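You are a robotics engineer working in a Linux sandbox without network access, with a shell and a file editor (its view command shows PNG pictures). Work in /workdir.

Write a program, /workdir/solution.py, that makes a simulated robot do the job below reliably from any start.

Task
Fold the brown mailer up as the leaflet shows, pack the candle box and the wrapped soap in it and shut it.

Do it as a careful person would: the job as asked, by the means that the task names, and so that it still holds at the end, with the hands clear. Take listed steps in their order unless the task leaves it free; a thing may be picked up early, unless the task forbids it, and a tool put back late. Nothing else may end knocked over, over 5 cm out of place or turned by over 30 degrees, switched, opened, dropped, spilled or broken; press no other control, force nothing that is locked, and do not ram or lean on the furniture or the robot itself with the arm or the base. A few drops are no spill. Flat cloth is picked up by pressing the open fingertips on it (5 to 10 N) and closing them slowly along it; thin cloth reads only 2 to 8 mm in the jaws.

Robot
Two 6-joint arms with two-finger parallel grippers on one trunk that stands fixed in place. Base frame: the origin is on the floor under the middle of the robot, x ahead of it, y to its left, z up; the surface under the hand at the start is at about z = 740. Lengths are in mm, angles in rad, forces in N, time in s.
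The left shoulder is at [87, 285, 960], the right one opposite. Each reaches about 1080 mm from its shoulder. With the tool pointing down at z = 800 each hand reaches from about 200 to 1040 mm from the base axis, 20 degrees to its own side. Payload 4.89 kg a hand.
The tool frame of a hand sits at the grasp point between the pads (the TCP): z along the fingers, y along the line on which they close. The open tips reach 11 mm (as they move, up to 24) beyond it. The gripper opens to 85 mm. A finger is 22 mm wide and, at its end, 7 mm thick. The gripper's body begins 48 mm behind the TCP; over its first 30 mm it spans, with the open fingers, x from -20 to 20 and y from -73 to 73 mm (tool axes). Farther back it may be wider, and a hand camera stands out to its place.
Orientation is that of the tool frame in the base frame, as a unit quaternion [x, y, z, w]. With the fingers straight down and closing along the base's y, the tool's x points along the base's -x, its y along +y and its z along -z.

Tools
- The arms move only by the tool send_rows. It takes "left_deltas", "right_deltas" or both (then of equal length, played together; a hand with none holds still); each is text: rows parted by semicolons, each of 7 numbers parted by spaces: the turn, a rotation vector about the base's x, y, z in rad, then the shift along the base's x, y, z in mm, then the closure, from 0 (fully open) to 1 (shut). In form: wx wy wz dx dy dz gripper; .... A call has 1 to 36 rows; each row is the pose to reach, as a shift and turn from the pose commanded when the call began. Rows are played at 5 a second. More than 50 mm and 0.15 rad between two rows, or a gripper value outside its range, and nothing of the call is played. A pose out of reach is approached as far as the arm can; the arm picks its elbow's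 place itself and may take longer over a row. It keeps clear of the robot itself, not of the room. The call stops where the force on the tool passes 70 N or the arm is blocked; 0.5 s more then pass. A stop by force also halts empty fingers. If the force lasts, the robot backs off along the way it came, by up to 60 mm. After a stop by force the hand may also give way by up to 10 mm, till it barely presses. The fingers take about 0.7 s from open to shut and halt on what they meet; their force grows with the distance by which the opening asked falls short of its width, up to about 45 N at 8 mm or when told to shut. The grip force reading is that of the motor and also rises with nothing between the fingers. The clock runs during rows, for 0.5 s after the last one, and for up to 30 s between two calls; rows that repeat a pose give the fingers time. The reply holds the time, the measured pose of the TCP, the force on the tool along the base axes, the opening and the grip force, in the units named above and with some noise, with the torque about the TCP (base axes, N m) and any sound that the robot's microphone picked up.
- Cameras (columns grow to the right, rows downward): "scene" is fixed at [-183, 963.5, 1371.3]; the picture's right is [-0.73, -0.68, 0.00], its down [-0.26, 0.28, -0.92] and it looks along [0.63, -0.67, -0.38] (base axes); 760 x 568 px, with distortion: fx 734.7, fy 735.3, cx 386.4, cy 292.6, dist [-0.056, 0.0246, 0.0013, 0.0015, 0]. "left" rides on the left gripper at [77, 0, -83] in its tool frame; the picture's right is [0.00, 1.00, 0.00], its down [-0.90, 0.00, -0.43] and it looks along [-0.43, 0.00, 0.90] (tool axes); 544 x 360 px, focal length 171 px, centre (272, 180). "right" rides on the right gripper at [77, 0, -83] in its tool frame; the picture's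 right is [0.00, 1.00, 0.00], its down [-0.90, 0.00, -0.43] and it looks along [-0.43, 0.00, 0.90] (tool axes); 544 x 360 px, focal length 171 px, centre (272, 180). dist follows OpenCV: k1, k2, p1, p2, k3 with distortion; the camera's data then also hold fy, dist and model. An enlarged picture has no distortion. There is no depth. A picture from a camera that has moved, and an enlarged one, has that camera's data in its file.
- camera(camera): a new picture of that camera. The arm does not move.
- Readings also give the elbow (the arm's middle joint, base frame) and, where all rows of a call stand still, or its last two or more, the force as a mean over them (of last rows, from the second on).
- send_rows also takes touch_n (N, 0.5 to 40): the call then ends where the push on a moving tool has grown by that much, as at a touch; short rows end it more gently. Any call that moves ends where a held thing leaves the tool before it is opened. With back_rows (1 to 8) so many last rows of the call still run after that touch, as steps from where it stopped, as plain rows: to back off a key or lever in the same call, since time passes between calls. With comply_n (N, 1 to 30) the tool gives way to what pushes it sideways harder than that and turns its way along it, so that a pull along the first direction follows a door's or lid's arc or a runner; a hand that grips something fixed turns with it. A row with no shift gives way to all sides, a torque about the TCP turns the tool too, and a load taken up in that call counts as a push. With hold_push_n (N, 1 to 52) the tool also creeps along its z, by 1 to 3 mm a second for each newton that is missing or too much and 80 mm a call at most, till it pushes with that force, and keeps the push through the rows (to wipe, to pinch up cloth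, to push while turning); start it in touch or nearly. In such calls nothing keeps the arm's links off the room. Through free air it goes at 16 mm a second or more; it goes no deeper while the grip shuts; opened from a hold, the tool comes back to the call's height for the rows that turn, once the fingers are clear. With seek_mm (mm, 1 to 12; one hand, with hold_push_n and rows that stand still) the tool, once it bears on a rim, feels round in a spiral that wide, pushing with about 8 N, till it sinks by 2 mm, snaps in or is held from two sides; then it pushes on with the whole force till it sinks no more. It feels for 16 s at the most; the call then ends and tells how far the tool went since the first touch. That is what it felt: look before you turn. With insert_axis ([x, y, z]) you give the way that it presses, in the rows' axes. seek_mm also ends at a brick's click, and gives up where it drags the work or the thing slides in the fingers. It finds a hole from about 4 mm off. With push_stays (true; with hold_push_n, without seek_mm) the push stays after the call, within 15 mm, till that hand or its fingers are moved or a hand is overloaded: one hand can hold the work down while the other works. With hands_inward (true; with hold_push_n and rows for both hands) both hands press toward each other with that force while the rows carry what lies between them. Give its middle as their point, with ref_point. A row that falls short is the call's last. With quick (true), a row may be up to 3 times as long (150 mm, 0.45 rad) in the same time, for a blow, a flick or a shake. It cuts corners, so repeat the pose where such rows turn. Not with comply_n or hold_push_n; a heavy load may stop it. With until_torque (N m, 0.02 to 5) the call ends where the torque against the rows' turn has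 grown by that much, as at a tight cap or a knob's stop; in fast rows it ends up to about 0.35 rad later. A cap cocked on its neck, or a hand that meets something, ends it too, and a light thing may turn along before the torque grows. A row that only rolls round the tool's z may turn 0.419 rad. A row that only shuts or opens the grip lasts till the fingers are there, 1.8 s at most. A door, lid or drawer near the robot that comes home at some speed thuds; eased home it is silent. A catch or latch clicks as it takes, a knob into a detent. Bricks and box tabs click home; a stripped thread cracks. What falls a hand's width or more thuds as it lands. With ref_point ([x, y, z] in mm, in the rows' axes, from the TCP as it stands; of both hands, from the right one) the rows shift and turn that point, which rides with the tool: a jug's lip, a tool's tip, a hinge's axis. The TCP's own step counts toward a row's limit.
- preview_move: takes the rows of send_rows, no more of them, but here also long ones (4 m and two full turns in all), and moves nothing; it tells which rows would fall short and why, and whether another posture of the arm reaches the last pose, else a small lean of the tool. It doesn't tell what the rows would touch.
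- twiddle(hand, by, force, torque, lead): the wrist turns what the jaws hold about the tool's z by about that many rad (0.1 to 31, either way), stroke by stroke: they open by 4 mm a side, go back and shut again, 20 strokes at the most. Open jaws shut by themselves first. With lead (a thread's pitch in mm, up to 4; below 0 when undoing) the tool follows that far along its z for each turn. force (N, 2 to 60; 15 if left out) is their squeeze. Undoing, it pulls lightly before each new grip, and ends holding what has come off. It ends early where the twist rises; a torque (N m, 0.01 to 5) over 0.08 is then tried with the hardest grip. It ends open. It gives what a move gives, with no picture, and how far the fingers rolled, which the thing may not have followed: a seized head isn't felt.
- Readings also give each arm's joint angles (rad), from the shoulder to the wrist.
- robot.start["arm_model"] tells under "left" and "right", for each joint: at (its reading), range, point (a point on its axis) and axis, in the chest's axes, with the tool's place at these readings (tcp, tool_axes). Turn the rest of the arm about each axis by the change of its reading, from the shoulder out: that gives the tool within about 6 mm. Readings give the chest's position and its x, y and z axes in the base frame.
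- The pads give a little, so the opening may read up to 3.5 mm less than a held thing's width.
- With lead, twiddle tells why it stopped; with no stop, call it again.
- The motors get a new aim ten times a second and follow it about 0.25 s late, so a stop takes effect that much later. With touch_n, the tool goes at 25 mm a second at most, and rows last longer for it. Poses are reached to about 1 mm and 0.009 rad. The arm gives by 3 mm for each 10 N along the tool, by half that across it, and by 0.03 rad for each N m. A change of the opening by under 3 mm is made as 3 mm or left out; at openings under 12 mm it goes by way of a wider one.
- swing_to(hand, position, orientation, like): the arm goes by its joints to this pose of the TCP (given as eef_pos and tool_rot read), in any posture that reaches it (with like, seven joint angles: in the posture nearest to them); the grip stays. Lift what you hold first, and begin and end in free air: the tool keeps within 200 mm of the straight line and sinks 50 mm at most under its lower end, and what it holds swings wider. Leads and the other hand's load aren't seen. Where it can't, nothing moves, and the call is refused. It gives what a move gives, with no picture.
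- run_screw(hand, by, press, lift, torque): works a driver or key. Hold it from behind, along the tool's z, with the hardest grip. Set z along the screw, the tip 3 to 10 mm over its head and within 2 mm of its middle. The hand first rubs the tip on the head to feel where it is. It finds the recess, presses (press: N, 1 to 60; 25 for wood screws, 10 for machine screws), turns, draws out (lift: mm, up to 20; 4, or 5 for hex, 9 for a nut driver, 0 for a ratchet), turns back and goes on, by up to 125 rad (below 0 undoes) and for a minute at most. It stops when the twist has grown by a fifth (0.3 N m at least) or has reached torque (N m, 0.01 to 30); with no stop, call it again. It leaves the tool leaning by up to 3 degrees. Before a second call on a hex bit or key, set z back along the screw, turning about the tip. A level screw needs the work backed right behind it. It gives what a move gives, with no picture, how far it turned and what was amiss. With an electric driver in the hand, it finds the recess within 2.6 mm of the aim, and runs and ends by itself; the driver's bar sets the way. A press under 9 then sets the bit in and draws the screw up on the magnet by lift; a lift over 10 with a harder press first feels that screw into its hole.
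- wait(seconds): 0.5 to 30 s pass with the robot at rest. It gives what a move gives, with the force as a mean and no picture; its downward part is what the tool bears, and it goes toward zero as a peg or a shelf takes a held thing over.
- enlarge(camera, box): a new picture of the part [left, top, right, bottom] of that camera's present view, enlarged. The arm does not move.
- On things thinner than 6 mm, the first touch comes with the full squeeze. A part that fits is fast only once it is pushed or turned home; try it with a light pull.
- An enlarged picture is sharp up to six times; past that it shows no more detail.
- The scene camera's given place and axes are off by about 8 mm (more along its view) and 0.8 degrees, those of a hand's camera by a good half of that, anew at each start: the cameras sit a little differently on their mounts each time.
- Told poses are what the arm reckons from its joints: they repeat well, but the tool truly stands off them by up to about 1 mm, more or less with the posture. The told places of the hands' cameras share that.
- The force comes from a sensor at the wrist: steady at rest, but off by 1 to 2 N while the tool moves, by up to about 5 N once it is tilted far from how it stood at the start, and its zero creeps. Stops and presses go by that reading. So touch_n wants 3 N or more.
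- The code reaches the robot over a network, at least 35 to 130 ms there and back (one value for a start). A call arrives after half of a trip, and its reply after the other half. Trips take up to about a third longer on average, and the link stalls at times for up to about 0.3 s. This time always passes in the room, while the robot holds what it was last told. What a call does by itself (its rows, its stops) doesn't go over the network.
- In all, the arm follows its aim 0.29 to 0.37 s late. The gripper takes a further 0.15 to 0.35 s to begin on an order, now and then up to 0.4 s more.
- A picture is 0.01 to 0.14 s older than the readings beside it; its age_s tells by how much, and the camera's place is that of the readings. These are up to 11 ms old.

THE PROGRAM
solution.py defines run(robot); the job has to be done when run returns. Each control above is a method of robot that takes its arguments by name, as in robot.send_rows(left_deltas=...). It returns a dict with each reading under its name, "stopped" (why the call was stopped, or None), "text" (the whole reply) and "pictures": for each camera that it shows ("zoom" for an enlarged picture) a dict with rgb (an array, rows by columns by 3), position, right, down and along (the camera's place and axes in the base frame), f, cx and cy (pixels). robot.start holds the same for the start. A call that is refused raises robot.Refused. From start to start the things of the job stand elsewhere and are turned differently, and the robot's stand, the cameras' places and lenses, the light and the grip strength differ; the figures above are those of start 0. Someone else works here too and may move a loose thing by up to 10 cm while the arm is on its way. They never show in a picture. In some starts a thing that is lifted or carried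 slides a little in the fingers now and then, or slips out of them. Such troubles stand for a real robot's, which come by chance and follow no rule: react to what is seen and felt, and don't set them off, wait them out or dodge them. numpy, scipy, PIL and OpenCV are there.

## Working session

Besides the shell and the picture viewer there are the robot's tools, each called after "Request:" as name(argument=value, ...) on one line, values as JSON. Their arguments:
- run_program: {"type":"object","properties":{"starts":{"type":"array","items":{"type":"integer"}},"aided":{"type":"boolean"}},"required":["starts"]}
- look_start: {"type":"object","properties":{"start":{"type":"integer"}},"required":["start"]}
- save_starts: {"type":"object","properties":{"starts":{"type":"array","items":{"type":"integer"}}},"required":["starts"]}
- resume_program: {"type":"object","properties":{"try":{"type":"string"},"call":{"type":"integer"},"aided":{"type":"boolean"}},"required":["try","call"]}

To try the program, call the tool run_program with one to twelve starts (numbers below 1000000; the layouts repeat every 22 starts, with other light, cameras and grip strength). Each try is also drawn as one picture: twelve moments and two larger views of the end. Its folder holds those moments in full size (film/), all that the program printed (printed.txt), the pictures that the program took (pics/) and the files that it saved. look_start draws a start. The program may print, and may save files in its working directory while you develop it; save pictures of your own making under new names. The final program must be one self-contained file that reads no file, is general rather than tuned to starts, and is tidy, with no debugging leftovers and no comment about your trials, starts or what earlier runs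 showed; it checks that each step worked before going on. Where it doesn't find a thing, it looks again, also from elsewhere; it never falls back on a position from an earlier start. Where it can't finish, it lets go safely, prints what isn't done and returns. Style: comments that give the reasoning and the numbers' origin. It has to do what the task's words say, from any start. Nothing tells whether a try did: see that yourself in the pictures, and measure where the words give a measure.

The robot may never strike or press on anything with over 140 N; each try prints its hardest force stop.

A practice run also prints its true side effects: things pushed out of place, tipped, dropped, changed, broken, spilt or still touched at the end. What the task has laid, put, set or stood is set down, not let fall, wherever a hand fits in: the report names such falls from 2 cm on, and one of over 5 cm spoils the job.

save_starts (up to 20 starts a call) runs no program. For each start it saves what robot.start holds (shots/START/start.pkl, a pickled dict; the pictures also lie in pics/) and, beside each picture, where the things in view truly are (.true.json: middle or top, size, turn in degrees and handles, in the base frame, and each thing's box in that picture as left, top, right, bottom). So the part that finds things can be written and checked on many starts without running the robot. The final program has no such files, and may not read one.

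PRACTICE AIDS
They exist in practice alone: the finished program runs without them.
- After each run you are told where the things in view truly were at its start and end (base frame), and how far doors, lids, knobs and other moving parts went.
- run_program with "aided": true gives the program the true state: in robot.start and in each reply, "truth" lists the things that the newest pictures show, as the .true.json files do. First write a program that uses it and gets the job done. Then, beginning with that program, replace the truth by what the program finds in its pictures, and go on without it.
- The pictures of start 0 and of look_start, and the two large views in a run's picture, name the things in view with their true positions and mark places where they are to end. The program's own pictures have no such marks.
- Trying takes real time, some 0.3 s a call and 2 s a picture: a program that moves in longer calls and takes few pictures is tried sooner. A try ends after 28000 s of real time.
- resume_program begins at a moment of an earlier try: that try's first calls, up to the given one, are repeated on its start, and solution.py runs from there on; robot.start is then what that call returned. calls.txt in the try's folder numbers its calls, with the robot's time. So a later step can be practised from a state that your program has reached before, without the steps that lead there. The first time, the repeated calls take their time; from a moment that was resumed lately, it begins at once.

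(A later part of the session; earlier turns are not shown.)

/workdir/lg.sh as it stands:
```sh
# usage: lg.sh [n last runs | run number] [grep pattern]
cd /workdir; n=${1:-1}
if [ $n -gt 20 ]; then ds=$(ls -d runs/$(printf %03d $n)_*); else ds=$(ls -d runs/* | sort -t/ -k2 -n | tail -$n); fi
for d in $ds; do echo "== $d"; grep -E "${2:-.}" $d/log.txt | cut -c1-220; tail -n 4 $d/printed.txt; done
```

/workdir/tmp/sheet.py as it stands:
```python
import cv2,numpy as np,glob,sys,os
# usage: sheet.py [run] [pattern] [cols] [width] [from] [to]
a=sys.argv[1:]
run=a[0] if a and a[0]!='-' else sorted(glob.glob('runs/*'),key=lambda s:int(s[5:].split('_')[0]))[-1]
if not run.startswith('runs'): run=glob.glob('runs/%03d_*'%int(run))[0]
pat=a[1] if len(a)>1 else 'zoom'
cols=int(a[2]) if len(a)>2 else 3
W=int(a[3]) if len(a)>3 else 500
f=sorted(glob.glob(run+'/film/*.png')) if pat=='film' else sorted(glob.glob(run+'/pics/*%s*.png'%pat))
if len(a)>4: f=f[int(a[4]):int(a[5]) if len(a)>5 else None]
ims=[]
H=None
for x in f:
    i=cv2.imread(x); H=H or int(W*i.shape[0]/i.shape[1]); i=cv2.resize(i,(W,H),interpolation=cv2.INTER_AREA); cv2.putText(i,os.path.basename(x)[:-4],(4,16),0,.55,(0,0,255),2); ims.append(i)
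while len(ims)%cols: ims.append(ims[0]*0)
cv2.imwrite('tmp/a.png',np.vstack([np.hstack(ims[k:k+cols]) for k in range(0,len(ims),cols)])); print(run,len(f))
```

Request:
run_program(starts=[12,18,21,7,16,20], aided=true)

```text
start 12: the program ran to its end; ended at 724 s after 282 calls; force stops 0; side effects: none; picture: runs/062_start12/film.png
truly, at the start (base frame, mm): brown mailer middle [718.0, -58.0, 741.0], turned -89.0 degrees; candle box middle [653.0, 309.0, 749.0], turned 6.0 degrees; brown mailer inside top [722.0, -58.0, 743.0], turned -89.0 degrees; wrapped soap middle [651.0, -369.0, 750.0], turned -175.0 degrees; brown mailer right front ear middle [628.0, -192.0, 741.0], turned to -0.0 degrees (shut 90.0, open 0.0); brown mailer right inner wall middle [721.0, -267.0, 741.0], turned to 0.0 degrees (shut 90.0, open 0.0); brown mailer right wall top middle [721.0, -233.0, 741.0], turned to 0.0 degrees (shut 90.0, open 0.0); brown mailer right outer wall middle [720.0, -198.0, 741.0], turned to 0.0 degrees (shut 90.0, open 0.0); brown mailer front wall middle [625.0, -59.0, 741.0], turned to 0.0 degrees (shut 90.0, open 0.0); brown mailer left front ear middle [625.0, 73.0, 741.0], turned to -0.0 degrees (shut 90.0, open 0.0); brown mailer left inner wall middle [715.0, 151.0, 741.0], turned to 0.0 degrees (shut 90.0, open 0.0); brown mailer left wall top middle [716.0, 117.0, 741.0], turned to 0.0 degrees (shut 90.0, open 0.0); brown mailer right back ear middle [812.0, -189.0, 741.0], turned to 0.0 degrees (shut 90.0, open 0.0); brown mailer left outer wall middle [716.0, 82.0, 741.0], turned to 0.0 degrees (shut 90.0, open 0.0); brown mailer left back ear middle [808.0, 75.0, 741.0], turned to 0.0 degrees (shut 90.0, open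 0.0); brown mailer back wall middle [811.0, -57.0, 741.0], turned to -0.0 degrees (shut 90.0, open 0.0)
truly, at the end (base frame, mm): brown mailer right wall top middle [679.0, -106.0, 804.0], turned to 93.6 degrees (shut 90.0, open 0.0); brown mailer left wall top middle [678.0, 104.0, 804.0], turned to 93.6 degrees (shut 90.0, open 0.0); brown mailer left outer wall middle [678.0, 107.0, 773.0], turned to 89.6 degrees (shut 90.0, open 0.0); brown mailer right outer wall middle [679.0, -110.0, 773.0], turned to 89.6 degrees (shut 90.0, open 0.0); brown mailer right lid wing middle [679.0, -98.0, 780.0], turned to 90.7 degrees (shut 90.0, open 0.0); brown mailer left lid wing middle [678.0, 94.0, 780.0], turned to 93.2 degrees (shut 90.0, open 0.0); brown mailer left inner wall middle [678.0, 100.0, 773.0], turned to 85.8 degrees (shut 90.0, open 0.0); brown mailer right inner wall middle [679.0, -103.0, 773.0], turned to 85.7 degrees (shut 90.0, open 0.0); brown mailer lid middle [679.0, -1.0, 803.0], turned to 90.2 degrees (shut 90.0, open 0.0); brown mailer tuck flap middle [620.0, -2.0, 773.0], turned to 89.4 degrees (shut 90.0, open 0.0); brown mailer front wall middle [617.0, -2.0, 773.0], turned to 89.1 degrees (shut 90.0, open 0.0); brown mailer back wall middle [739.0, -1.0, 773.0], turned to 91.2 degrees (shut 90.0, open 0.0)
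truly, parts that move: brown mailer right front ear turns from 90 (shut) to 0 (open) degrees: -0 at the start, -12.4 to 159.9 on the way, 89.5 at the end; brown mailer right inner wall turns from 90 (shut) to 0 (open) degrees: 0 at the start, 0 to 110.2 on the way, 85.7 at the end; brown mailer right wall top turns from 90 (shut) to 0 (open) degrees: 0 at the start, 0 to 97.8 on the way, 93.6 at the end; brown mailer right outer wall turns from 90 (shut) to 0 (open) degrees: 0 at the start, 0 to 90.4 on the way, 89.6 at the end; brown mailer front wall turns from 90 (shut) to 0 (open) degrees: 0 at the start, 0 to 143.7 on the way, 89.1 at the end; brown mailer left front ear turns from 90 (shut) to 0 (open) degrees: -0 at the start, -12.4 to 160.9 on the way, 89.5 at the end; brown mailer left inner wall turns from 90 (shut) to 0 (open) degrees: 0 at the start, 0 to 107.8 on the way, 85.8 at the end; brown mailer left wall top turns from 90 (shut) to 0 (open) degrees: 0 at the start, -0.3 to 98.3 on the way, 93.6 at the end

start 18: the program ran to its end; ended at 801 s after 298 calls; force stops 0; side effects: none; picture: runs/062_start18/film.png
truly, at the start (base frame, mm): brown mailer middle [754.0, -55.0, 741.0], turned 27.0 degrees; candle box middle [704.0, 380.0, 749.0], turned 57.0 degrees; brown mailer inside top [752.0, -51.0, 743.0], turned 27.0 degrees; wrapped soap middle [782.0, -321.0, 750.0], turned 27.0 degrees; brown mailer tuck flap middle [631.0, 188.0, 741.0], turned to -0.0 degrees (shut 90.0, open 0.0); brown mailer left front ear middle [678.0, -196.0, 741.0], turned to -0.0 degrees (shut 90.0, open 0.0); brown mailer lid middle [671.0, 110.0, 741.0], turned to -0.0 degrees (shut 90.0, open 0.0); brown mailer left inner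 wall middle [568.0, -150.0, 741.0], turned to 0.0 degrees (shut 90.0, open 0.0); brown mailer left wall top middle [598.0, -134.0, 741.0], turned to 0.0 degrees (shut 90.0, open 0.0); brown mailer right lid wing middle [777.0, 165.0, 741.0], turned to 0.0 degrees (shut 90.0, open 0.0); brown mailer left outer wall middle [629.0, -118.0, 741.0], turned to 0.0 degrees (shut 90.0, open 0.0); brown mailer left lid wing middle [563.0, 56.0, 741.0], turned to 0.0 degrees (shut 90.0, open 0.0); brown mailer front wall middle [796.0, -137.0, 741.0], turned to 0.0 degrees (shut 90.0, open 0.0); brown mailer back wall middle [712.0, 28.0, 741.0], turned to -0.0 degrees (shut 90.0, open 0.0); brown mailer left back ear middle [595.0, -33.0, 741.0], turned to 0.0 degrees (shut 90.0, open 0.0); brown mailer right back ear middle [831.0, 87.0, 741.0], turned to 0.0 degrees (shut 90.0, open 0.0)
truly, at the end (base frame, mm): brown mailer right wall top middle [680.0, -106.0, 804.0], turned to 93.7 degrees (shut 90.0, open 0.0); brown mailer left wall top middle [680.0, 104.0, 804.0], turned to 93.7 degrees (shut 90.0, open 0.0); brown mailer right outer wall middle [680.0, -110.0, 773.0], turned to 89.6 degrees (shut 90.0, open 0.0); brown mailer left outer wall middle [680.0, 107.0, 773.0], turned to 89.6 degrees (shut 90.0, open 0.0); brown mailer right lid wing middle [679.0, -97.0, 780.0], turned to 93.8 degrees (shut 90.0, open 0.0); brown mailer right inner wall middle [680.0, -103.0, 773.0], turned to 85.6 degrees (shut 90.0, open 0.0); brown mailer left lid wing middle [680.0, 96.0, 780.0], turned to 90.6 degrees (shut 90.0, open 0.0); brown mailer left inner wall middle [680.0, 100.0, 773.0], turned to 85.7 degrees (shut 90.0, open 0.0); brown mailer lid middle [680.0,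 -1.0, 803.0], turned to 90.3 degrees (shut 90.0, open 0.0); brown mailer tuck flap middle [621.0, -1.0, 773.0], turned to 89.4 degrees (shut 90.0, open 0.0); brown mailer front wall middle [618.0, -1.0, 773.0], turned to 89.1 degrees (shut 90.0, open 0.0); brown mailer back wall middle [740.0, -1.0, 773.0], turned to 91.2 degrees (shut 90.0, open 0.0)
truly, parts that move: brown mailer tuck flap turns from 90 (shut) to 0 (open) degrees: -0 at the start, -0 to 124.3 on the way, 89.4 at the end; brown mailer left front ear turns from 90 (shut) to 0 (open) degrees: -0 at the start, -12.8 to 159.9 on the way, 89.5 at the end; brown mailer lid turns from 90 (shut) to 0 (open) degrees: -0 at the start, -7.1 to 90.3 on the way, 90.3 at the end; brown mailer left inner wall turns from 90 (shut) to 0 (open) degrees: 0 at the start, 0 to 108.7 on the way, 85.7 at the end; brown mailer left wall top turns from 90 (shut) to 0 (open) degrees: 0 at the start, -0.3 to 98.3 on the way, 93.7 at the end; brown mailer right lid wing turns from 90 (shut) to 0 (open) degrees: 0 at the start, -1.5 to 172 on the way, 93.8 at the end; brown mailer left outer wall turns from 90 (shut) to 0 (open) degrees: 0 at the start, 0 to 90.4 on the way, 89.6 at the end; brown mailer left lid wing turns from 90 (shut) to 0 (open) degrees: 0 at the start, -0.6 to 171.4 on the way, 90.6 at the end

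start 21: the program ran to its end; ended at 713 s after 273 calls; force stops 0; side effects: none; picture: runs/062_start21/film.png
truly, at the start (base frame, mm): brown mailer middle [665.0, -72.0, 741.0], turned -105.0 degrees; candle box middle [722.0, 259.0, 749.0], turned -45.0 degrees; brown mailer inside top [669.0, -73.0, 743.0], turned -105.0 degrees; wrapped soap middle [735.0, -425.0, 750.0], turned 142.0 degrees; brown mailer left front ear middle [612.0, 80.0, 741.0], turned to -0.0 degrees (shut 90.0, open 0.0); brown mailer right front ear middle [541.0, -176.0, 741.0], turned to -0.0 degrees (shut 90.0, open 0.0); brown mailer left wall top middle [711.0, 96.0, 741.0], turned to 0.0 degrees (shut 90.0, open 0.0); brown mailer left inner wall middle [721.0, 129.0, 741.0], turned to 0.0 degrees (shut 90.0, open 0.0); brown mailer left outer wall middle [702.0, 63.0, 741.0], turned to 0.0 degrees (shut 90.0, open 0.0); brown mailer right inner wall middle [610.0, -274.0, 741.0], turned to 0.0 degrees (shut 90.0, open 0.0); brown mailer right wall top middle [619.0, -241.0, 741.0], turned to 0.0 degrees (shut 90.0, open 0.0); brown mailer right outer wall middle [628.0, -207.0, 741.0], turned to 0.0 degrees (shut 90.0, open 0.0); brown mailer front wall middle [576.0, -48.0, 741.0], turned to 0.0 degrees (shut 90.0, open 0.0); brown mailer right back ear middle [718.0, -224.0, 741.0], turned to 0.0 degrees (shut 90.0, open 0.0); brown mailer left back ear middle [789.0, 31.0, 741.0], turned to 0.0 degrees (shut 90.0, open 0.0); brown mailer back wall middle [755.0, -97.0, 741.0], turned to -0.0 degrees (shut 90.0, open 0.0)
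truly, at the end (base frame, mm): brown mailer right wall top middle [673.0, -109.0, 804.0], turned to 94.2 degrees (shut 90.0, open 0.0); brown mailer left wall top middle [675.0, 102.0, 804.0], turned to 94.1 degrees (shut 90.0, open 0.0); brown mailer right outer wall middle [673.0, -112.0, 773.0], turned to 89.6 degrees (shut 90.0, open 0.0); brown mailer right lid wing middle [673.0, -100.0, 780.0], turned to 90.8 degrees (shut 90.0, open 0.0); brown mailer left outer wall middle [675.0, 105.0, 773.0], turned to 89.6 degrees (shut 90.0, open 0.0); brown mailer right inner wall middle [673.0, -105.0, 773.0], turned to 85.2 degrees (shut 90.0, open 0.0); brown mailer left lid wing middle [674.0, 92.0, 781.0], turned to 94.1 degrees (shut 90.0, open 0.0); brown mailer left inner wall middle [675.0, 98.0, 773.0], turned to 85.2 degrees (shut 90.0, open 0.0); brown mailer lid middle [674.0, -3.0, 804.0], turned to 89.4 degrees (shut 90.0, open 0.0); brown mailer tuck flap middle [615.0, -3.0, 775.0], turned to 90.3 degrees (shut 90.0, open 0.0); brown mailer front wall middle [612.0, -3.0, 773.0], turned to 89.1 degrees (shut 90.0, open 0.0); brown mailer back wall middle [735.0, -4.0, 773.0], turned to 91.2 degrees (shut 90.0, open 0.0)
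truly, parts that move: brown mailer left front ear turns from 90 (shut) to 0 (open) degrees: -0 at the start, -12.7 to 161.3 on the way, 89.5 at the end; brown mailer right front ear turns from 90 (shut) to 0 (open) degrees: -0 at the start, -12.7 to 162.1 on the way, 89.5 at the end; brown mailer left wall top turns from 90 (shut) to 0 (open) degrees: 0 at the start, -0.3 to 98.2 on the way, 94.1 at the end; brown mailer left inner wall turns from 90 (shut) to 0 (open) degrees: 0 at the start, 0 to 108.8 on the way, 85.2 at the end; brown mailer left outer wall turns from 90 (shut) to 0 (open) degrees: 0 at the start, 0 to 90.4 on the way, 89.6 at the end; brown mailer right inner wall turns from 90 (shut) to 0 (open) degrees: 0 at the start, 0 to 109.4 on the way, 85.2 at the end; brown mailer right wall top turns from 90 (shut) to 0 (open) degrees: 0 at the start, -0.1 to 97.8 on the way, 94.2 at the end; brown mailer right outer wall turns from 90 (shut) to 0 (open) degrees: 0 at the start, 0 to 90.4 on the way, 89.6 at the end

start 7: the program ran to its end; ended at 742 s after 280 calls; force stops 0; side effects: none; picture: runs/062_start7/film.png
truly, at the start (base frame, mm): brown mailer middle [655.0, -25.0, 741.0], turned 3.0 degrees; candle box middle [717.0, 411.0, 749.0], turned -152.0 degrees; brown mailer inside top [655.0, -21.0, 743.0], turned 3.0 degrees; wrapped soap middle [703.0, -387.0, 750.0], turned -78.0 degrees; brown mailer left lid wing middle [524.0, 153.0, 741.0], turned to 0.0 degrees (shut 90.0, open 0.0); brown mailer lid middle [644.0, 159.0, 741.0], turned to -0.0 degrees (shut 90.0, open 0.0); brown mailer left back ear middle [518.0, 59.0, 741.0], turned to 0.0 degrees (shut 90.0, open 0.0); brown mailer tuck flap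 middle [639.0, 247.0, 741.0], turned to -0.0 degrees (shut 90.0, open 0.0); brown mailer back wall middle [650.0, 68.0, 741.0], turned to -0.0 degrees (shut 90.0, open 0.0); brown mailer left outer wall middle [516.0, -33.0, 741.0], turned to -0.0 degrees (shut 90.0, open 0.0); brown mailer left wall top middle [481.0, -35.0, 741.0], turned to -0.0 degrees (shut 90.0, open 0.0); brown mailer left inner wall middle [447.0, -37.0, 741.0], turned to -0.0 degrees (shut 90.0, open 0.0); brown mailer right lid wing middle [765.0, 167.0, 741.0], turned to 0.0 degrees (shut 90.0, open 0.0); brown mailer front wall middle [661.0, -117.0, 741.0], turned to 0.0 degrees (shut 90.0, open 0.0); brown mailer left front ear middle [529.0, -124.0, 741.0], turned to -0.0 degrees (shut 90.0, open 0.0); brown mailer right back ear middle [782.0, 75.0, 741.0], turned to 0.0 degrees (shut 90.0, open 0.0)
truly, at the end (base frame, mm): brown mailer right wall top middle [626.0, -110.0, 804.0], turned to 93.6 degrees (shut 90.0, open 0.0); brown mailer left wall top middle [631.0, 101.0, 804.0], turned to 93.7 degrees (shut 90.0, open 0.0); brown mailer right outer wall middle [625.0, -113.0, 773.0], turned to 89.6 degrees (shut 90.0, open 0.0); brown mailer right lid wing middle [625.0, -101.0, 781.0], turned to 90.4 degrees (shut 90.0, open 0.0); brown mailer left outer wall middle [631.0, 104.0, 773.0], turned to 89.6 degrees (shut 90.0, open 0.0); brown mailer right inner wall middle [626.0, -106.0, 773.0], turned to 85.7 degrees (shut 90.0, open 0.0); brown mailer left lid wing middle [630.0, 92.0, 781.0], turned to 90.5 degrees (shut 90.0, open 0.0); brown mailer left inner wall middle [631.0, 97.0, 773.0], turned to 85.7 degrees (shut 90.0, open 0.0); brown mailer lid middle [628.0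, -5.0, 804.0], turned to 89.2 degrees (shut 90.0, open 0.0); brown mailer tuck flap middle [569.0, -3.0, 776.0], turned to 90.5 degrees (shut 90.0, open 0.0); brown mailer front wall middle [566.0, -3.0, 773.0], turned to 89.1 degrees (shut 90.0, open 0.0); brown mailer back wall middle [689.0, -6.0, 773.0], turned to 91.2 degrees (shut 90.0, open 0.0); stamp tin lid middle [915.0, -550.0, 778.0], turned -90.0 degrees
truly, parts that move: brown mailer left lid wing turns from 90 (shut) to 0 (open) degrees: 0 at the start, -4.1 to 171.6 on the way, 90.5 at the end; brown mailer lid turns from 90 (shut) to 0 (open) degrees: -0 at the start, -7.5 to 89.2 on the way, 89.2 at the end; brown mailer left back ear turns from 90 (shut) to 0 (open) degrees: 0 at the start, -17.5 to 157.6 on the way, 89.6 at the end; brown mailer tuck flap turns from 90 (shut) to 0 (open) degrees: -0 at the start, -0 to 124.6 on the way, 90.5 at the end; brown mailer back wall turns from 90 (shut) to 0 (open) degrees: -0 at the start, -0 to 145.4 on the way, 91.2 at the end; brown mailer left outer wall turns from 90 (shut) to 0 (open) degrees: -0 at the start, -0 to 90.4 on the way, 89.6 at the end; brown mailer left wall top turns from 90 (shut) to 0 (open) degrees: -0 at the start, -0.3 to 98.6 on the way, 93.7 at the end; brown mailer left inner wall turns from 90 (shut) to 0 (open) degrees: -0 at the start, -0 to 108.2 on the way, 85.7 at the end

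start 16: the program ran to its end; ended at 770 s after 278 calls; force stops 0; side effects: none; picture: runs/062_start16/film.png
truly, at the start (base frame, mm): brown mailer middle [842.0, 71.0, 741.0], turned 40.0 degrees; candle box middle [790.0, 405.0, 749.0], turned 13.0 degrees; brown mailer inside top [840.0, 74.0, 743.0], turned 40.0 degrees; wrapped soap middle [839.0, -248.0, 750.0], turned 5.0 degrees; brown mailer left inner wall middle [681.0, -63.0, 741.0], turned to 0.0 degrees (shut 90.0, open 0.0); brown mailer left wall top middle [707.0, -41.0, 741.0], turned to 0.0 degrees (shut 90.0, open 0.0); brown mailer left outer wall middle [734.0, -19.0, 741.0], turned to 0.0 degrees (shut 90.0, open 0.0); brown mailer left front ear middle [799.0, -84.0, 741.0], turned to -0.0 degrees (shut 90.0, open 0.0); brown mailer left back ear middle [682.0, 57.0, 741.0], turned to 0.0 degrees (shut 90.0, open 0.0); brown mailer left lid wing middle [631.0, 137.0, 741.0], turned to 0.0 degrees (shut 90.0, open 0.0); brown mailer front wall middle [901.0, -1.0, 741.0], turned to 0.0 degrees (shut 90.0, open 0.0); brown mailer back wall middle [783.0, 142.0, 741.0], turned to -0.0 degrees (shut 90.0, open 0.0)
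truly, at the end (base frame, mm): brown mailer right wall top middle [691.0, -97.0, 804.0], turned to 93.7 degrees (shut 90.0, open 0.0); brown mailer left wall top middle [683.0, 113.0, 804.0], turned to 93.7 degrees (shut 90.0, open 0.0); brown mailer right outer wall middle [691.0, -101.0, 773.0], turned to 89.6 degrees (shut 90.0, open 0.0); brown mailer left outer wall middle [683.0, 116.0, 773.0], turned to 89.6 degrees (shut 90.0, open 0.0); brown mailer right lid wing middle [690.0, -88.0, 781.0], turned to 93.7 degrees (shut 90.0, open 0.0); brown mailer left lid wing middle [683.0, 104.0, 781.0], turned to 90.5 degrees (shut 90.0, open 0.0); brown mailer right inner wall middle [691.0, -94.0, 773.0], turned to 85.6 degrees (shut 90.0, open 0.0); brown mailer left inner wall middle [683.0, 109.0, 773.0], turned to 85.7 degrees (shut 90.0, open 0.0); brown mailer lid middle [687.0, 8.0, 804.0], turned to 88.9 degrees (shut 90.0, open 0.0); brown mailer tuck flap middle [628.0, 5.0, 776.0], turned to 90.7 degrees (shut 90.0, open 0.0); brown mailer front wall middle [625.0, 5.0, 773.0], turned to 89.2 degrees (shut 90.0, open 0.0)
truly, parts that move: brown mailer left inner wall turns from 90 (shut) to 0 (open) degrees: 0 at the start, 0 to 108.6 on the way, 85.7 at the end; brown mailer left wall top turns from 90 (shut) to 0 (open) degrees: 0 at the start, -0.3 to 98.6 on the way, 93.7 at the end; brown mailer left outer wall turns from 90 (shut) to 0 (open) degrees: 0 at the start, 0 to 90.4 on the way, 89.6 at the end; brown mailer left front ear turns from 90 (shut) to 0 (open) degrees: -0 at the start, -9.3 to 160.4 on the way, 89.5 at the end; brown mailer left back ear turns from 90 (shut) to 0 (open) degrees: 0 at the start, -17.8 to 160.2 on the way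, 89.6 at the end; brown mailer left lid wing turns from 90 (shut) to 0 (open) degrees: 0 at the start, -0.7 to 171.3 on the way, 90.5 at the end; brown mailer front wall turns from 90 (shut) to 0 (open) degrees: 0 at the start, 0 to 141.9 on the way, 89.2 at the end; brown mailer back wall turns from 90 (shut) to 0 (open) degrees: -0 at the start, -0 to 145.4 on the way, 91.2 at the end

start 20: the program ran to its end; ended at 796 s after 288 calls; force stops 0; side effects: none; picture: runs/062_start20/film.png
truly, at the start (base frame, mm): brown mailer middle [638.0, 19.0, 741.0], turned 30.0 degrees; candle box middle [597.0, 497.0, 749.0], turned -63.0 degrees; brown mailer inside top [636.0, 22.0, 743.0], turned 30.0 degrees; wrapped soap middle [580.0, -265.0, 750.0], turned -45.0 degrees; brown mailer tuck flap middle [502.0, 254.0, 741.0], turned to -0.0 degrees (shut 90.0, open 0.0); brown mailer lid middle [546.0, 178.0, 741.0], turned to -0.0 degrees (shut 90.0, open 0.0); brown mailer left front ear middle [570.0, -127.0, 741.0], turned to -0.0 degrees (shut 90.0, open 0.0); brown mailer left outer wall middle [517.0, -51.0, 741.0], turned to -0.0 degrees (shut 90.0, open 0.0); brown mailer left wall top middle [487.0, -69.0, 741.0], turned to 0.0 degrees (shut 90.0, open 0.0); brown mailer left lid wing middle [441.0, 119.0, 741.0], turned to 0.0 degrees (shut 90.0, open 0.0); brown mailer left inner wall middle [457.0, -86.0, 741.0], turned to 0.0 degrees (shut 90.0, open 0.0); brown mailer right lid wing middle [650.0, 239.0, 741.0], turned to 0.0 degrees (shut 90.0, open 0.0); brown mailer back wall middle [592.0, 99.0, 741.0], turned to -0.0 degrees (shut 90.0, open 0.0); brown mailer front wall middle [685.0, -62.0, 741.0], turned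 to 0.0 degrees (shut 90.0, open 0.0); brown mailer left back ear middle [478.0, 32.0, 741.0], turned to 0.0 degrees (shut 90.0, open 0.0); brown mailer right back ear middle [707.0, 164.0, 741.0], turned to 0.0 degrees (shut 90.0, open 0.0)
truly, at the end (base frame, mm): brown mailer right wall top middle [617.0, -107.0, 804.0], turned to 93.6 degrees (shut 90.0, open 0.0); brown mailer left wall top middle [621.0, 103.0, 804.0], turned to 93.7 degrees (shut 90.0, open 0.0); brown mailer right outer wall middle [617.0, -111.0, 773.0], turned to 89.6 degrees (shut 90.0, open 0.0); brown mailer right lid wing middle [617.0, -99.0, 780.0], turned to 90.4 degrees (shut 90.0, open 0.0); brown mailer left outer wall middle [621.0, 106.0, 773.0], turned to 89.6 degrees (shut 90.0, open 0.0); brown mailer right inner wall middle [617.0, -104.0, 773.0], turned to 85.7 degrees (shut 90.0, open 0.0); brown mailer left lid wing middle [621.0, 94.0, 780.0], turned to 90.9 degrees (shut 90.0, open 0.0); brown mailer left inner wall middle [621.0, 99.0, 773.0], turned to 85.7 degrees (shut 90.0, open 0.0); brown mailer lid middle [619.0, -2.0, 803.0], turned to 89.8 degrees (shut 90.0, open 0.0); brown mailer tuck flap middle [560.0, -1.0, 774.0], turned to 89.8 degrees (shut 90.0, open 0.0); brown mailer front wall middle [557.0, -1.0, 773.0], turned to 89.2 degrees (shut 90.0, open 0.0); brown mailer back wall middle [680.0, -3.0, 773.0], turned to 91.2 degrees (shut 90.0, open 0.0); stamp tin lid middle [915.0, -500.0, 778.0], turned -90.0 degrees; stamp tin middle [915.0, -500.0, 760.0], turned -90.0 degrees
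truly, parts that move: brown mailer tuck flap turns from 90 (shut) to 0 (open) degrees: -0 at the start, -0.1 to 125.7 on the way, 89.8 at the end; brown mailer lid turns from 90 (shut) to 0 (open) degrees: -0 at the start, -7 to 89.9 on the way, 89.8 at the end; brown mailer left front ear turns from 90 (shut) to 0 (open) degrees: -0 at the start, -9.9 to 161.6 on the way, 89.5 at the end; brown mailer left outer wall turns from 90 (shut) to 0 (open) degrees: -0 at the start, -0 to 90.4 on the way, 89.6 at the end; brown mailer left wall top turns from 90 (shut) to 0 (open) degrees: 0 at the start, -0.3 to 98.5 on the way, 93.7 at the end; brown mailer left lid wing turns from 90 (shut) to 0 (open) degrees: 0 at the start, -0.5 to 172 on the way, 90.9 at the end; brown mailer left inner wall turns from 90 (shut) to 0 (open) degrees: 0 at the start, 0 to 108.8 on the way, 85.7 at the end; brown mailer right lid wing turns from 90 (shut) to 0 (open) degrees: 0 at the start, -1.5 to 170.6 on the way, 90.4 at the end
```

```bash
cd /workdir; sh lg.sh 62 'TROUBLE|>>|bear_down.*\[-?11[0-9] |shut:' | grep -v "heard: click" | cut -c1-150; python3 tmp/sheet.py runs/062_start18 film 4 400
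```

```text
== runs/062_start12
  bear_down:1 #230 r[111 -18 64] F[-0 -6 32] w62 g12 (1) d[0 -1 0] 
  bear_down:1 #241 l[-112 -17 64] F[-2 -4 32] w62 g12 (-0) d[0 -1 0] 
  bear_down:1 #252 l[-111 -17 64] F[-3 -7 32] w62 g14 (0) d[0 -1 -0] 
  bear_down:1 #268 l[-111 -17 63] F[-3 -5 32] w62 g11 (0) d[1 -1 -0] 
  shut:8 #269 r[14 -6 181] F[1 -1 0] w85 g0 (31) d[1 -1 -0] 
  shut:9 #270 r[14 4 125] F[0 1 1] w54 g4 (32) d[1 -3 -1] T=123 L=28
  shut:10 #271 r[14 -17 92] F[-1 2 4] w54 g5 (32) d[1 -3 -1] L=56
  shut:11 #273 r[14 -29 79] F[-2 -2 6] w54 g4 (32) d[1 -3 -1] T=113 L=71
  shut:14 #274 r[15 -67 76] F[0 1 2] w53 g1 (32) d[1 -3 -1] T=96 L=83
  shut:15 #275 r[15 -67 64] F[-1 -1 2] w53 g0 (32) d[1 -3 -1] T=89 L=90
  shut:16 #276 r[15 -67 133] F[-1 -1 -0] w53 g0 (31) d[1 -2 -1] 
== runs/062_start16
  bear_down:1 #226 r[110 -18 64] F[-0 -7 33] w62 g11 (0) d[1 -1 -0] 
  bear_down:1 #237 l[-111 -17 62] F[-4 -3 32] w62 g13 (1) d[1 -0 0] 
  bear_down:1 #248 l[-111 -17 63] F[-1 -2 31] w62 g10 (1) d[2 -1 -0] 
  bear_down:1 #264 l[-112 -17 61] F[-3 -2 26] w62 g10 (1) d[1 -0 -0] 
  shut:8 #265 r[16 -5 182] F[-2 2 2] w85 g0 (31) d[1 -0 -0] 
  shut:9 #266 r[16 4 124] F[-2 4 1] w54 g5 (31) d[1 -0 -0] T=122 L=30
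  shut:10 #267 r[16 -17 92] F[0 1 4] w54 g6 (31) d[1 -0 -0] L=57
  shut:11 #268 r[16 -28 79] F[1 2 4] w54 g6 (31) d[1 -0 -0] T=111 L=70
  shut:14 #270 r[15 -68 77] F[-1 1 2] w53 g1 (31) d[1 -0 -0] T=97 L=82
  shut:15 #271 r[15 -69 65] F[-1 1 3] w53 g1 (31) d[1 -0 -0] T=91 L=89
  shut:16 #272 r[15 -68 134] F[-1 -0 0] w53 g0 (30) d[1 -0 -0] 
== runs/062_start18
  bear_down:1 #246 r[112 -17 63] F[1 -5 32] w61 g11 (0) d[0 -1 0] 
  bear_down:1 #257 l[-111 -17 64] F[-2 -6 33] w61 g11 (-1) d[-0 -1 -1] 
  bear_down:1 #268 l[-111 -17 63] F[-2 -5 32] w61 g11 (-1) d[0 -1 0] 
  bear_down:1 #284 l[-111 -17 63] F[-1 -5 32] w62 g11 (-1) d[1 -1 0] 
  shut:8 #285 r[15 -4 181] F[1 -0 0] w85 g0 (32) d[1 -1 0] 
  shut:9 #286 r[15 5 125] F[1 1 2] w55 g4 (32) d[1 -2 -1] T=122
  shut:10 #287 r[15 -16 92] F[-0 2 3] w55 g4 (32) d[1 -2 -1] T=124 L=55
  shut:11 #289 r[15 -29 78] F[-0 -4 5] w55 g3 (32) d[1 -2 -1] T=112 L=71
  shut:14 #290 r[15 -66 76] F[0 1 1] w54 g1 (32) d[1 -2 -1] T=96 L=82
  shut:15 #291 r[15 -68 63] F[0 0 1] w54 g0 (32) d[1 -2 -1] T=89 L=90
  shut:16 #292 r[15 -68 133] F[0 -0 -1] w54 g0 (32) d[1 -2 -1] 
== runs/062_start20
  bear_down:1 #236 r[112 -17 63] F[-1 -5 31] w62 g10 (-1) d[-1 -1 -0] 
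  bear_down:1 #247 l[-111 -17 64] F[-2 -5 32] w62 g12 (2) d[-0 -1 0] 
  bear_down:1 #258 l[-111 -17 64] F[0 -4 32] w63 g11 (2) d[-1 -1 -0] 
  bear_down:1 #274 l[-111 -17 63] F[1 -4 32] w62 g11 (1) d[1 -0 0] 
  shut:8 #275 r[15 -6 181] F[2 -0 2] w85 g0 (32) d[1 -0 0] 
  shut:9 #276 r[15 4 126] F[0 -1 8] w54 g3 (31) d[2 -5 -2] T=122 L=25
  shut:10 #277 r[14 -17 93] F[-5 -0 6] w55 g4 (31) d[2 -5 -2] T=126 L=54
  shut:11 #279 r[15 -28 79] F[-0 0 6] w55 g6 (31) d[2 -5 -2] T=118 L=68
  shut:14 #280 r[14 -67 77] F[-1 2 2] w54 g1 (31) d[2 -5 -2] T=97 L=82
  shut:15 #281 r[14 -68 64] F[0 -1 3] w54 g0 (31) d[2 -5 -2] T=90 L=90
  shut:16 #282 r[14 -68 134] F[-1 -0 0] w54 g0 (31) d[2 -5 -2] 
== runs/062_start21
  bear_down:1 #220 r[111 -17 64] F[2 -6 32] w62 g10 (0) d[0 -1 -0] 
  bear_down:1 #231 l[-111 -17 64] F[-3 -5 32] w62 g12 (0) d[0 -1 -0] 
  bear_down:1 #242 l[-112 -17 63] F[-1 -6 33] w62 g12 (1) d[1 -2 0] 
  bear_down:1 #258 l[-111 -18 63] F[-1 -4 30] w62 g11 (0) d[1 -1 -0] 
  shut:8 #259 r[14 -5 181] F[-1 -1 0] w85 g0 (31) d[1 -1 -0] 
  shut:9 #262 r[15 5 124] F[0 1 2] w54 g5 (32) d[1 -2 -0] T=123 L=29
  shut:10 #263 r[15 -17 92] F[0 2 5] w54 g5 (32) d[1 -2 -0] L=57
  shut:11 #264 r[15 -28 78] F[1 5 4] w54 g7 (32) d[1 -2 -0] T=112 L=71
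  shut:14 #265 r[15 -67 77] F[0 2 2] w53 g0 (32) d[1 -2 -0] T=97 L=82
  shut:15 #266 r[15 -69 64] F[1 -1 2] w53 g0 (32) d[1 -2 -0] T=90 L=89
  shut:16 #267 r[15 -69 134] F[-0 -1 0] w53 g0 (32) d[1 -2 -0] 
== runs/062_start7
  bear_down:1 #228 r[111 -17 64] F[-0 -6 31] w62 g11 (-0) d[1 -2 -0] 
  bear_down:1 #239 l[-111 -17 63] F[-1 -5 32] w62 g11 (-0) d[0 -1 -0] 
  bear_down:1 #250 l[-111 -17 63] F[-1 -4 32] w62 g11 (0) d[-0 -1 0] 
  bear_down:1 #266 l[-111 -17 63] F[-1 -4 32] w62 g11 (-0) d[1 -1 -0] 
  shut:8 #267 r[16 -7 180] F[0 0 -0] w85 g0 (32) d[1 -1 -0] 
  shut:9 #269 r[16 4 124] F[4 1 3] w54 g4 (32) d[2 -3 -0] T=124 L=28 B=91
  shut:10 #270 r[15 -16 93] F[1 0 5] w54 g4 (31) d[2 -3 -0] L=56
  shut:11 #271 r[15 -27 79] F[1 5 4] w55 g7 (31) d[2 -3 -0] T=116 L=70
  shut:14 #272 r[15 -68 76] F[0 1 1] w53 g0 (32) d[2 -3 -0] T=96 L=82
  shut:15 #273 r[15 -69 65] F[1 1 3] w53 g1 (32) d[2 -3 -0] T=90 L=89
  shut:16 #274 r[15 -69 134] F[0 -0 0] w53 g0 (31) d[2 -3 -0] 
runs/062_start18 12
```

View /workdir/runs/062_start18/film.png

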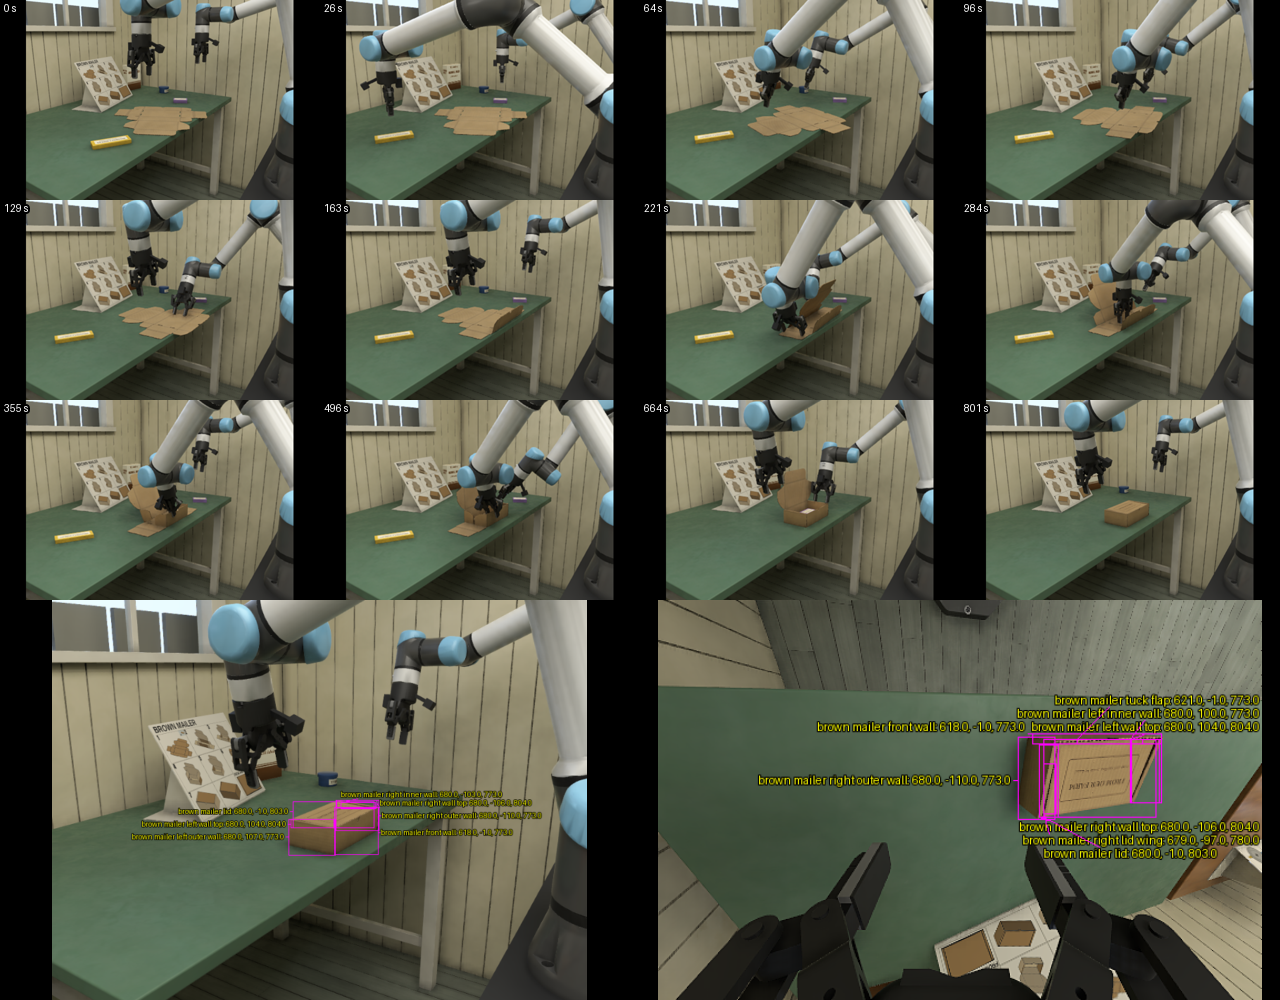

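```bash
cd /workdir; cp -r dev old/dev4; ls runs/001_*/pics | head -30; ls tmp/*.png | head -30
```

```text
tmp/a.png
tmp/m0.png
tmp/m1.png
tmp/m2.png
tmp/m3.pngls: cannot access 'runs/001_*/pics': No such file or directory
```

```bash
cd /workdir; ls runs | head -12; ls runs/*/pics/*zoom*.png | head -12; ls start0/pics
```

```text
003_start1
004_start1
005_start2
006_start2
007_start2
008_start2
009_start2
010_start2
011_start2
012_start2
013_start2
014_start2
runs/003_start1/pics/001_zoom.png
runs/003_start1/pics/002_zoom.png
runs/003_start1/pics/003_zoom.png
runs/003_start1/pics/004_zoom.png
runs/003_start1/pics/005_zoom.png
runs/003_start1/pics/006_zoom.png
runs/003_start1/pics/007_zoom.png
runs/004_start1/pics/004_zoom.png
runs/004_start1/pics/005_zoom.png
runs/004_start1/pics/006_zoom.png
runs/004_start1/pics/007_zoom.png
runs/004_start1/pics/008_zoom.png
000_left.json
000_left.png
000_right.json
000_right.png
000_scene.json
000_scene.png
```

```bash
cd /workdir; python3 tmp/sheet.py runs/004_start1 zoom 3 620
```

```text
runs/004_start1 6
```

View /workdir/tmp/a.png

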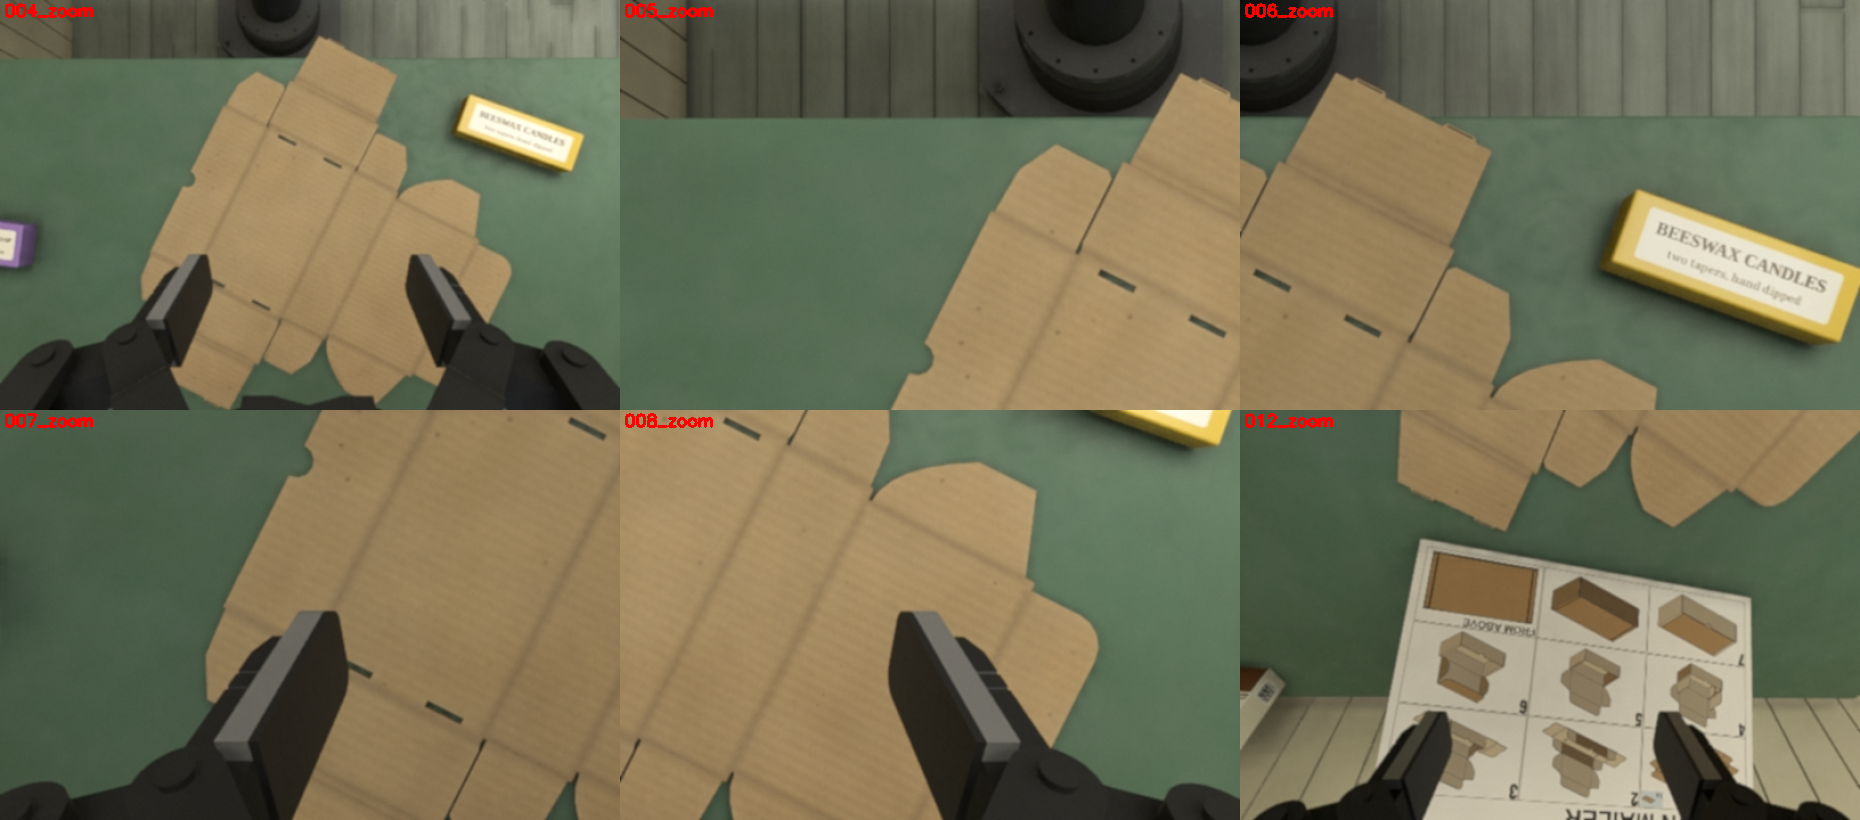

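```bash
cd /workdir; python3 tmp/sheet.py runs/003_start1 zoom 4 480
```

```text
runs/003_start1 7
```

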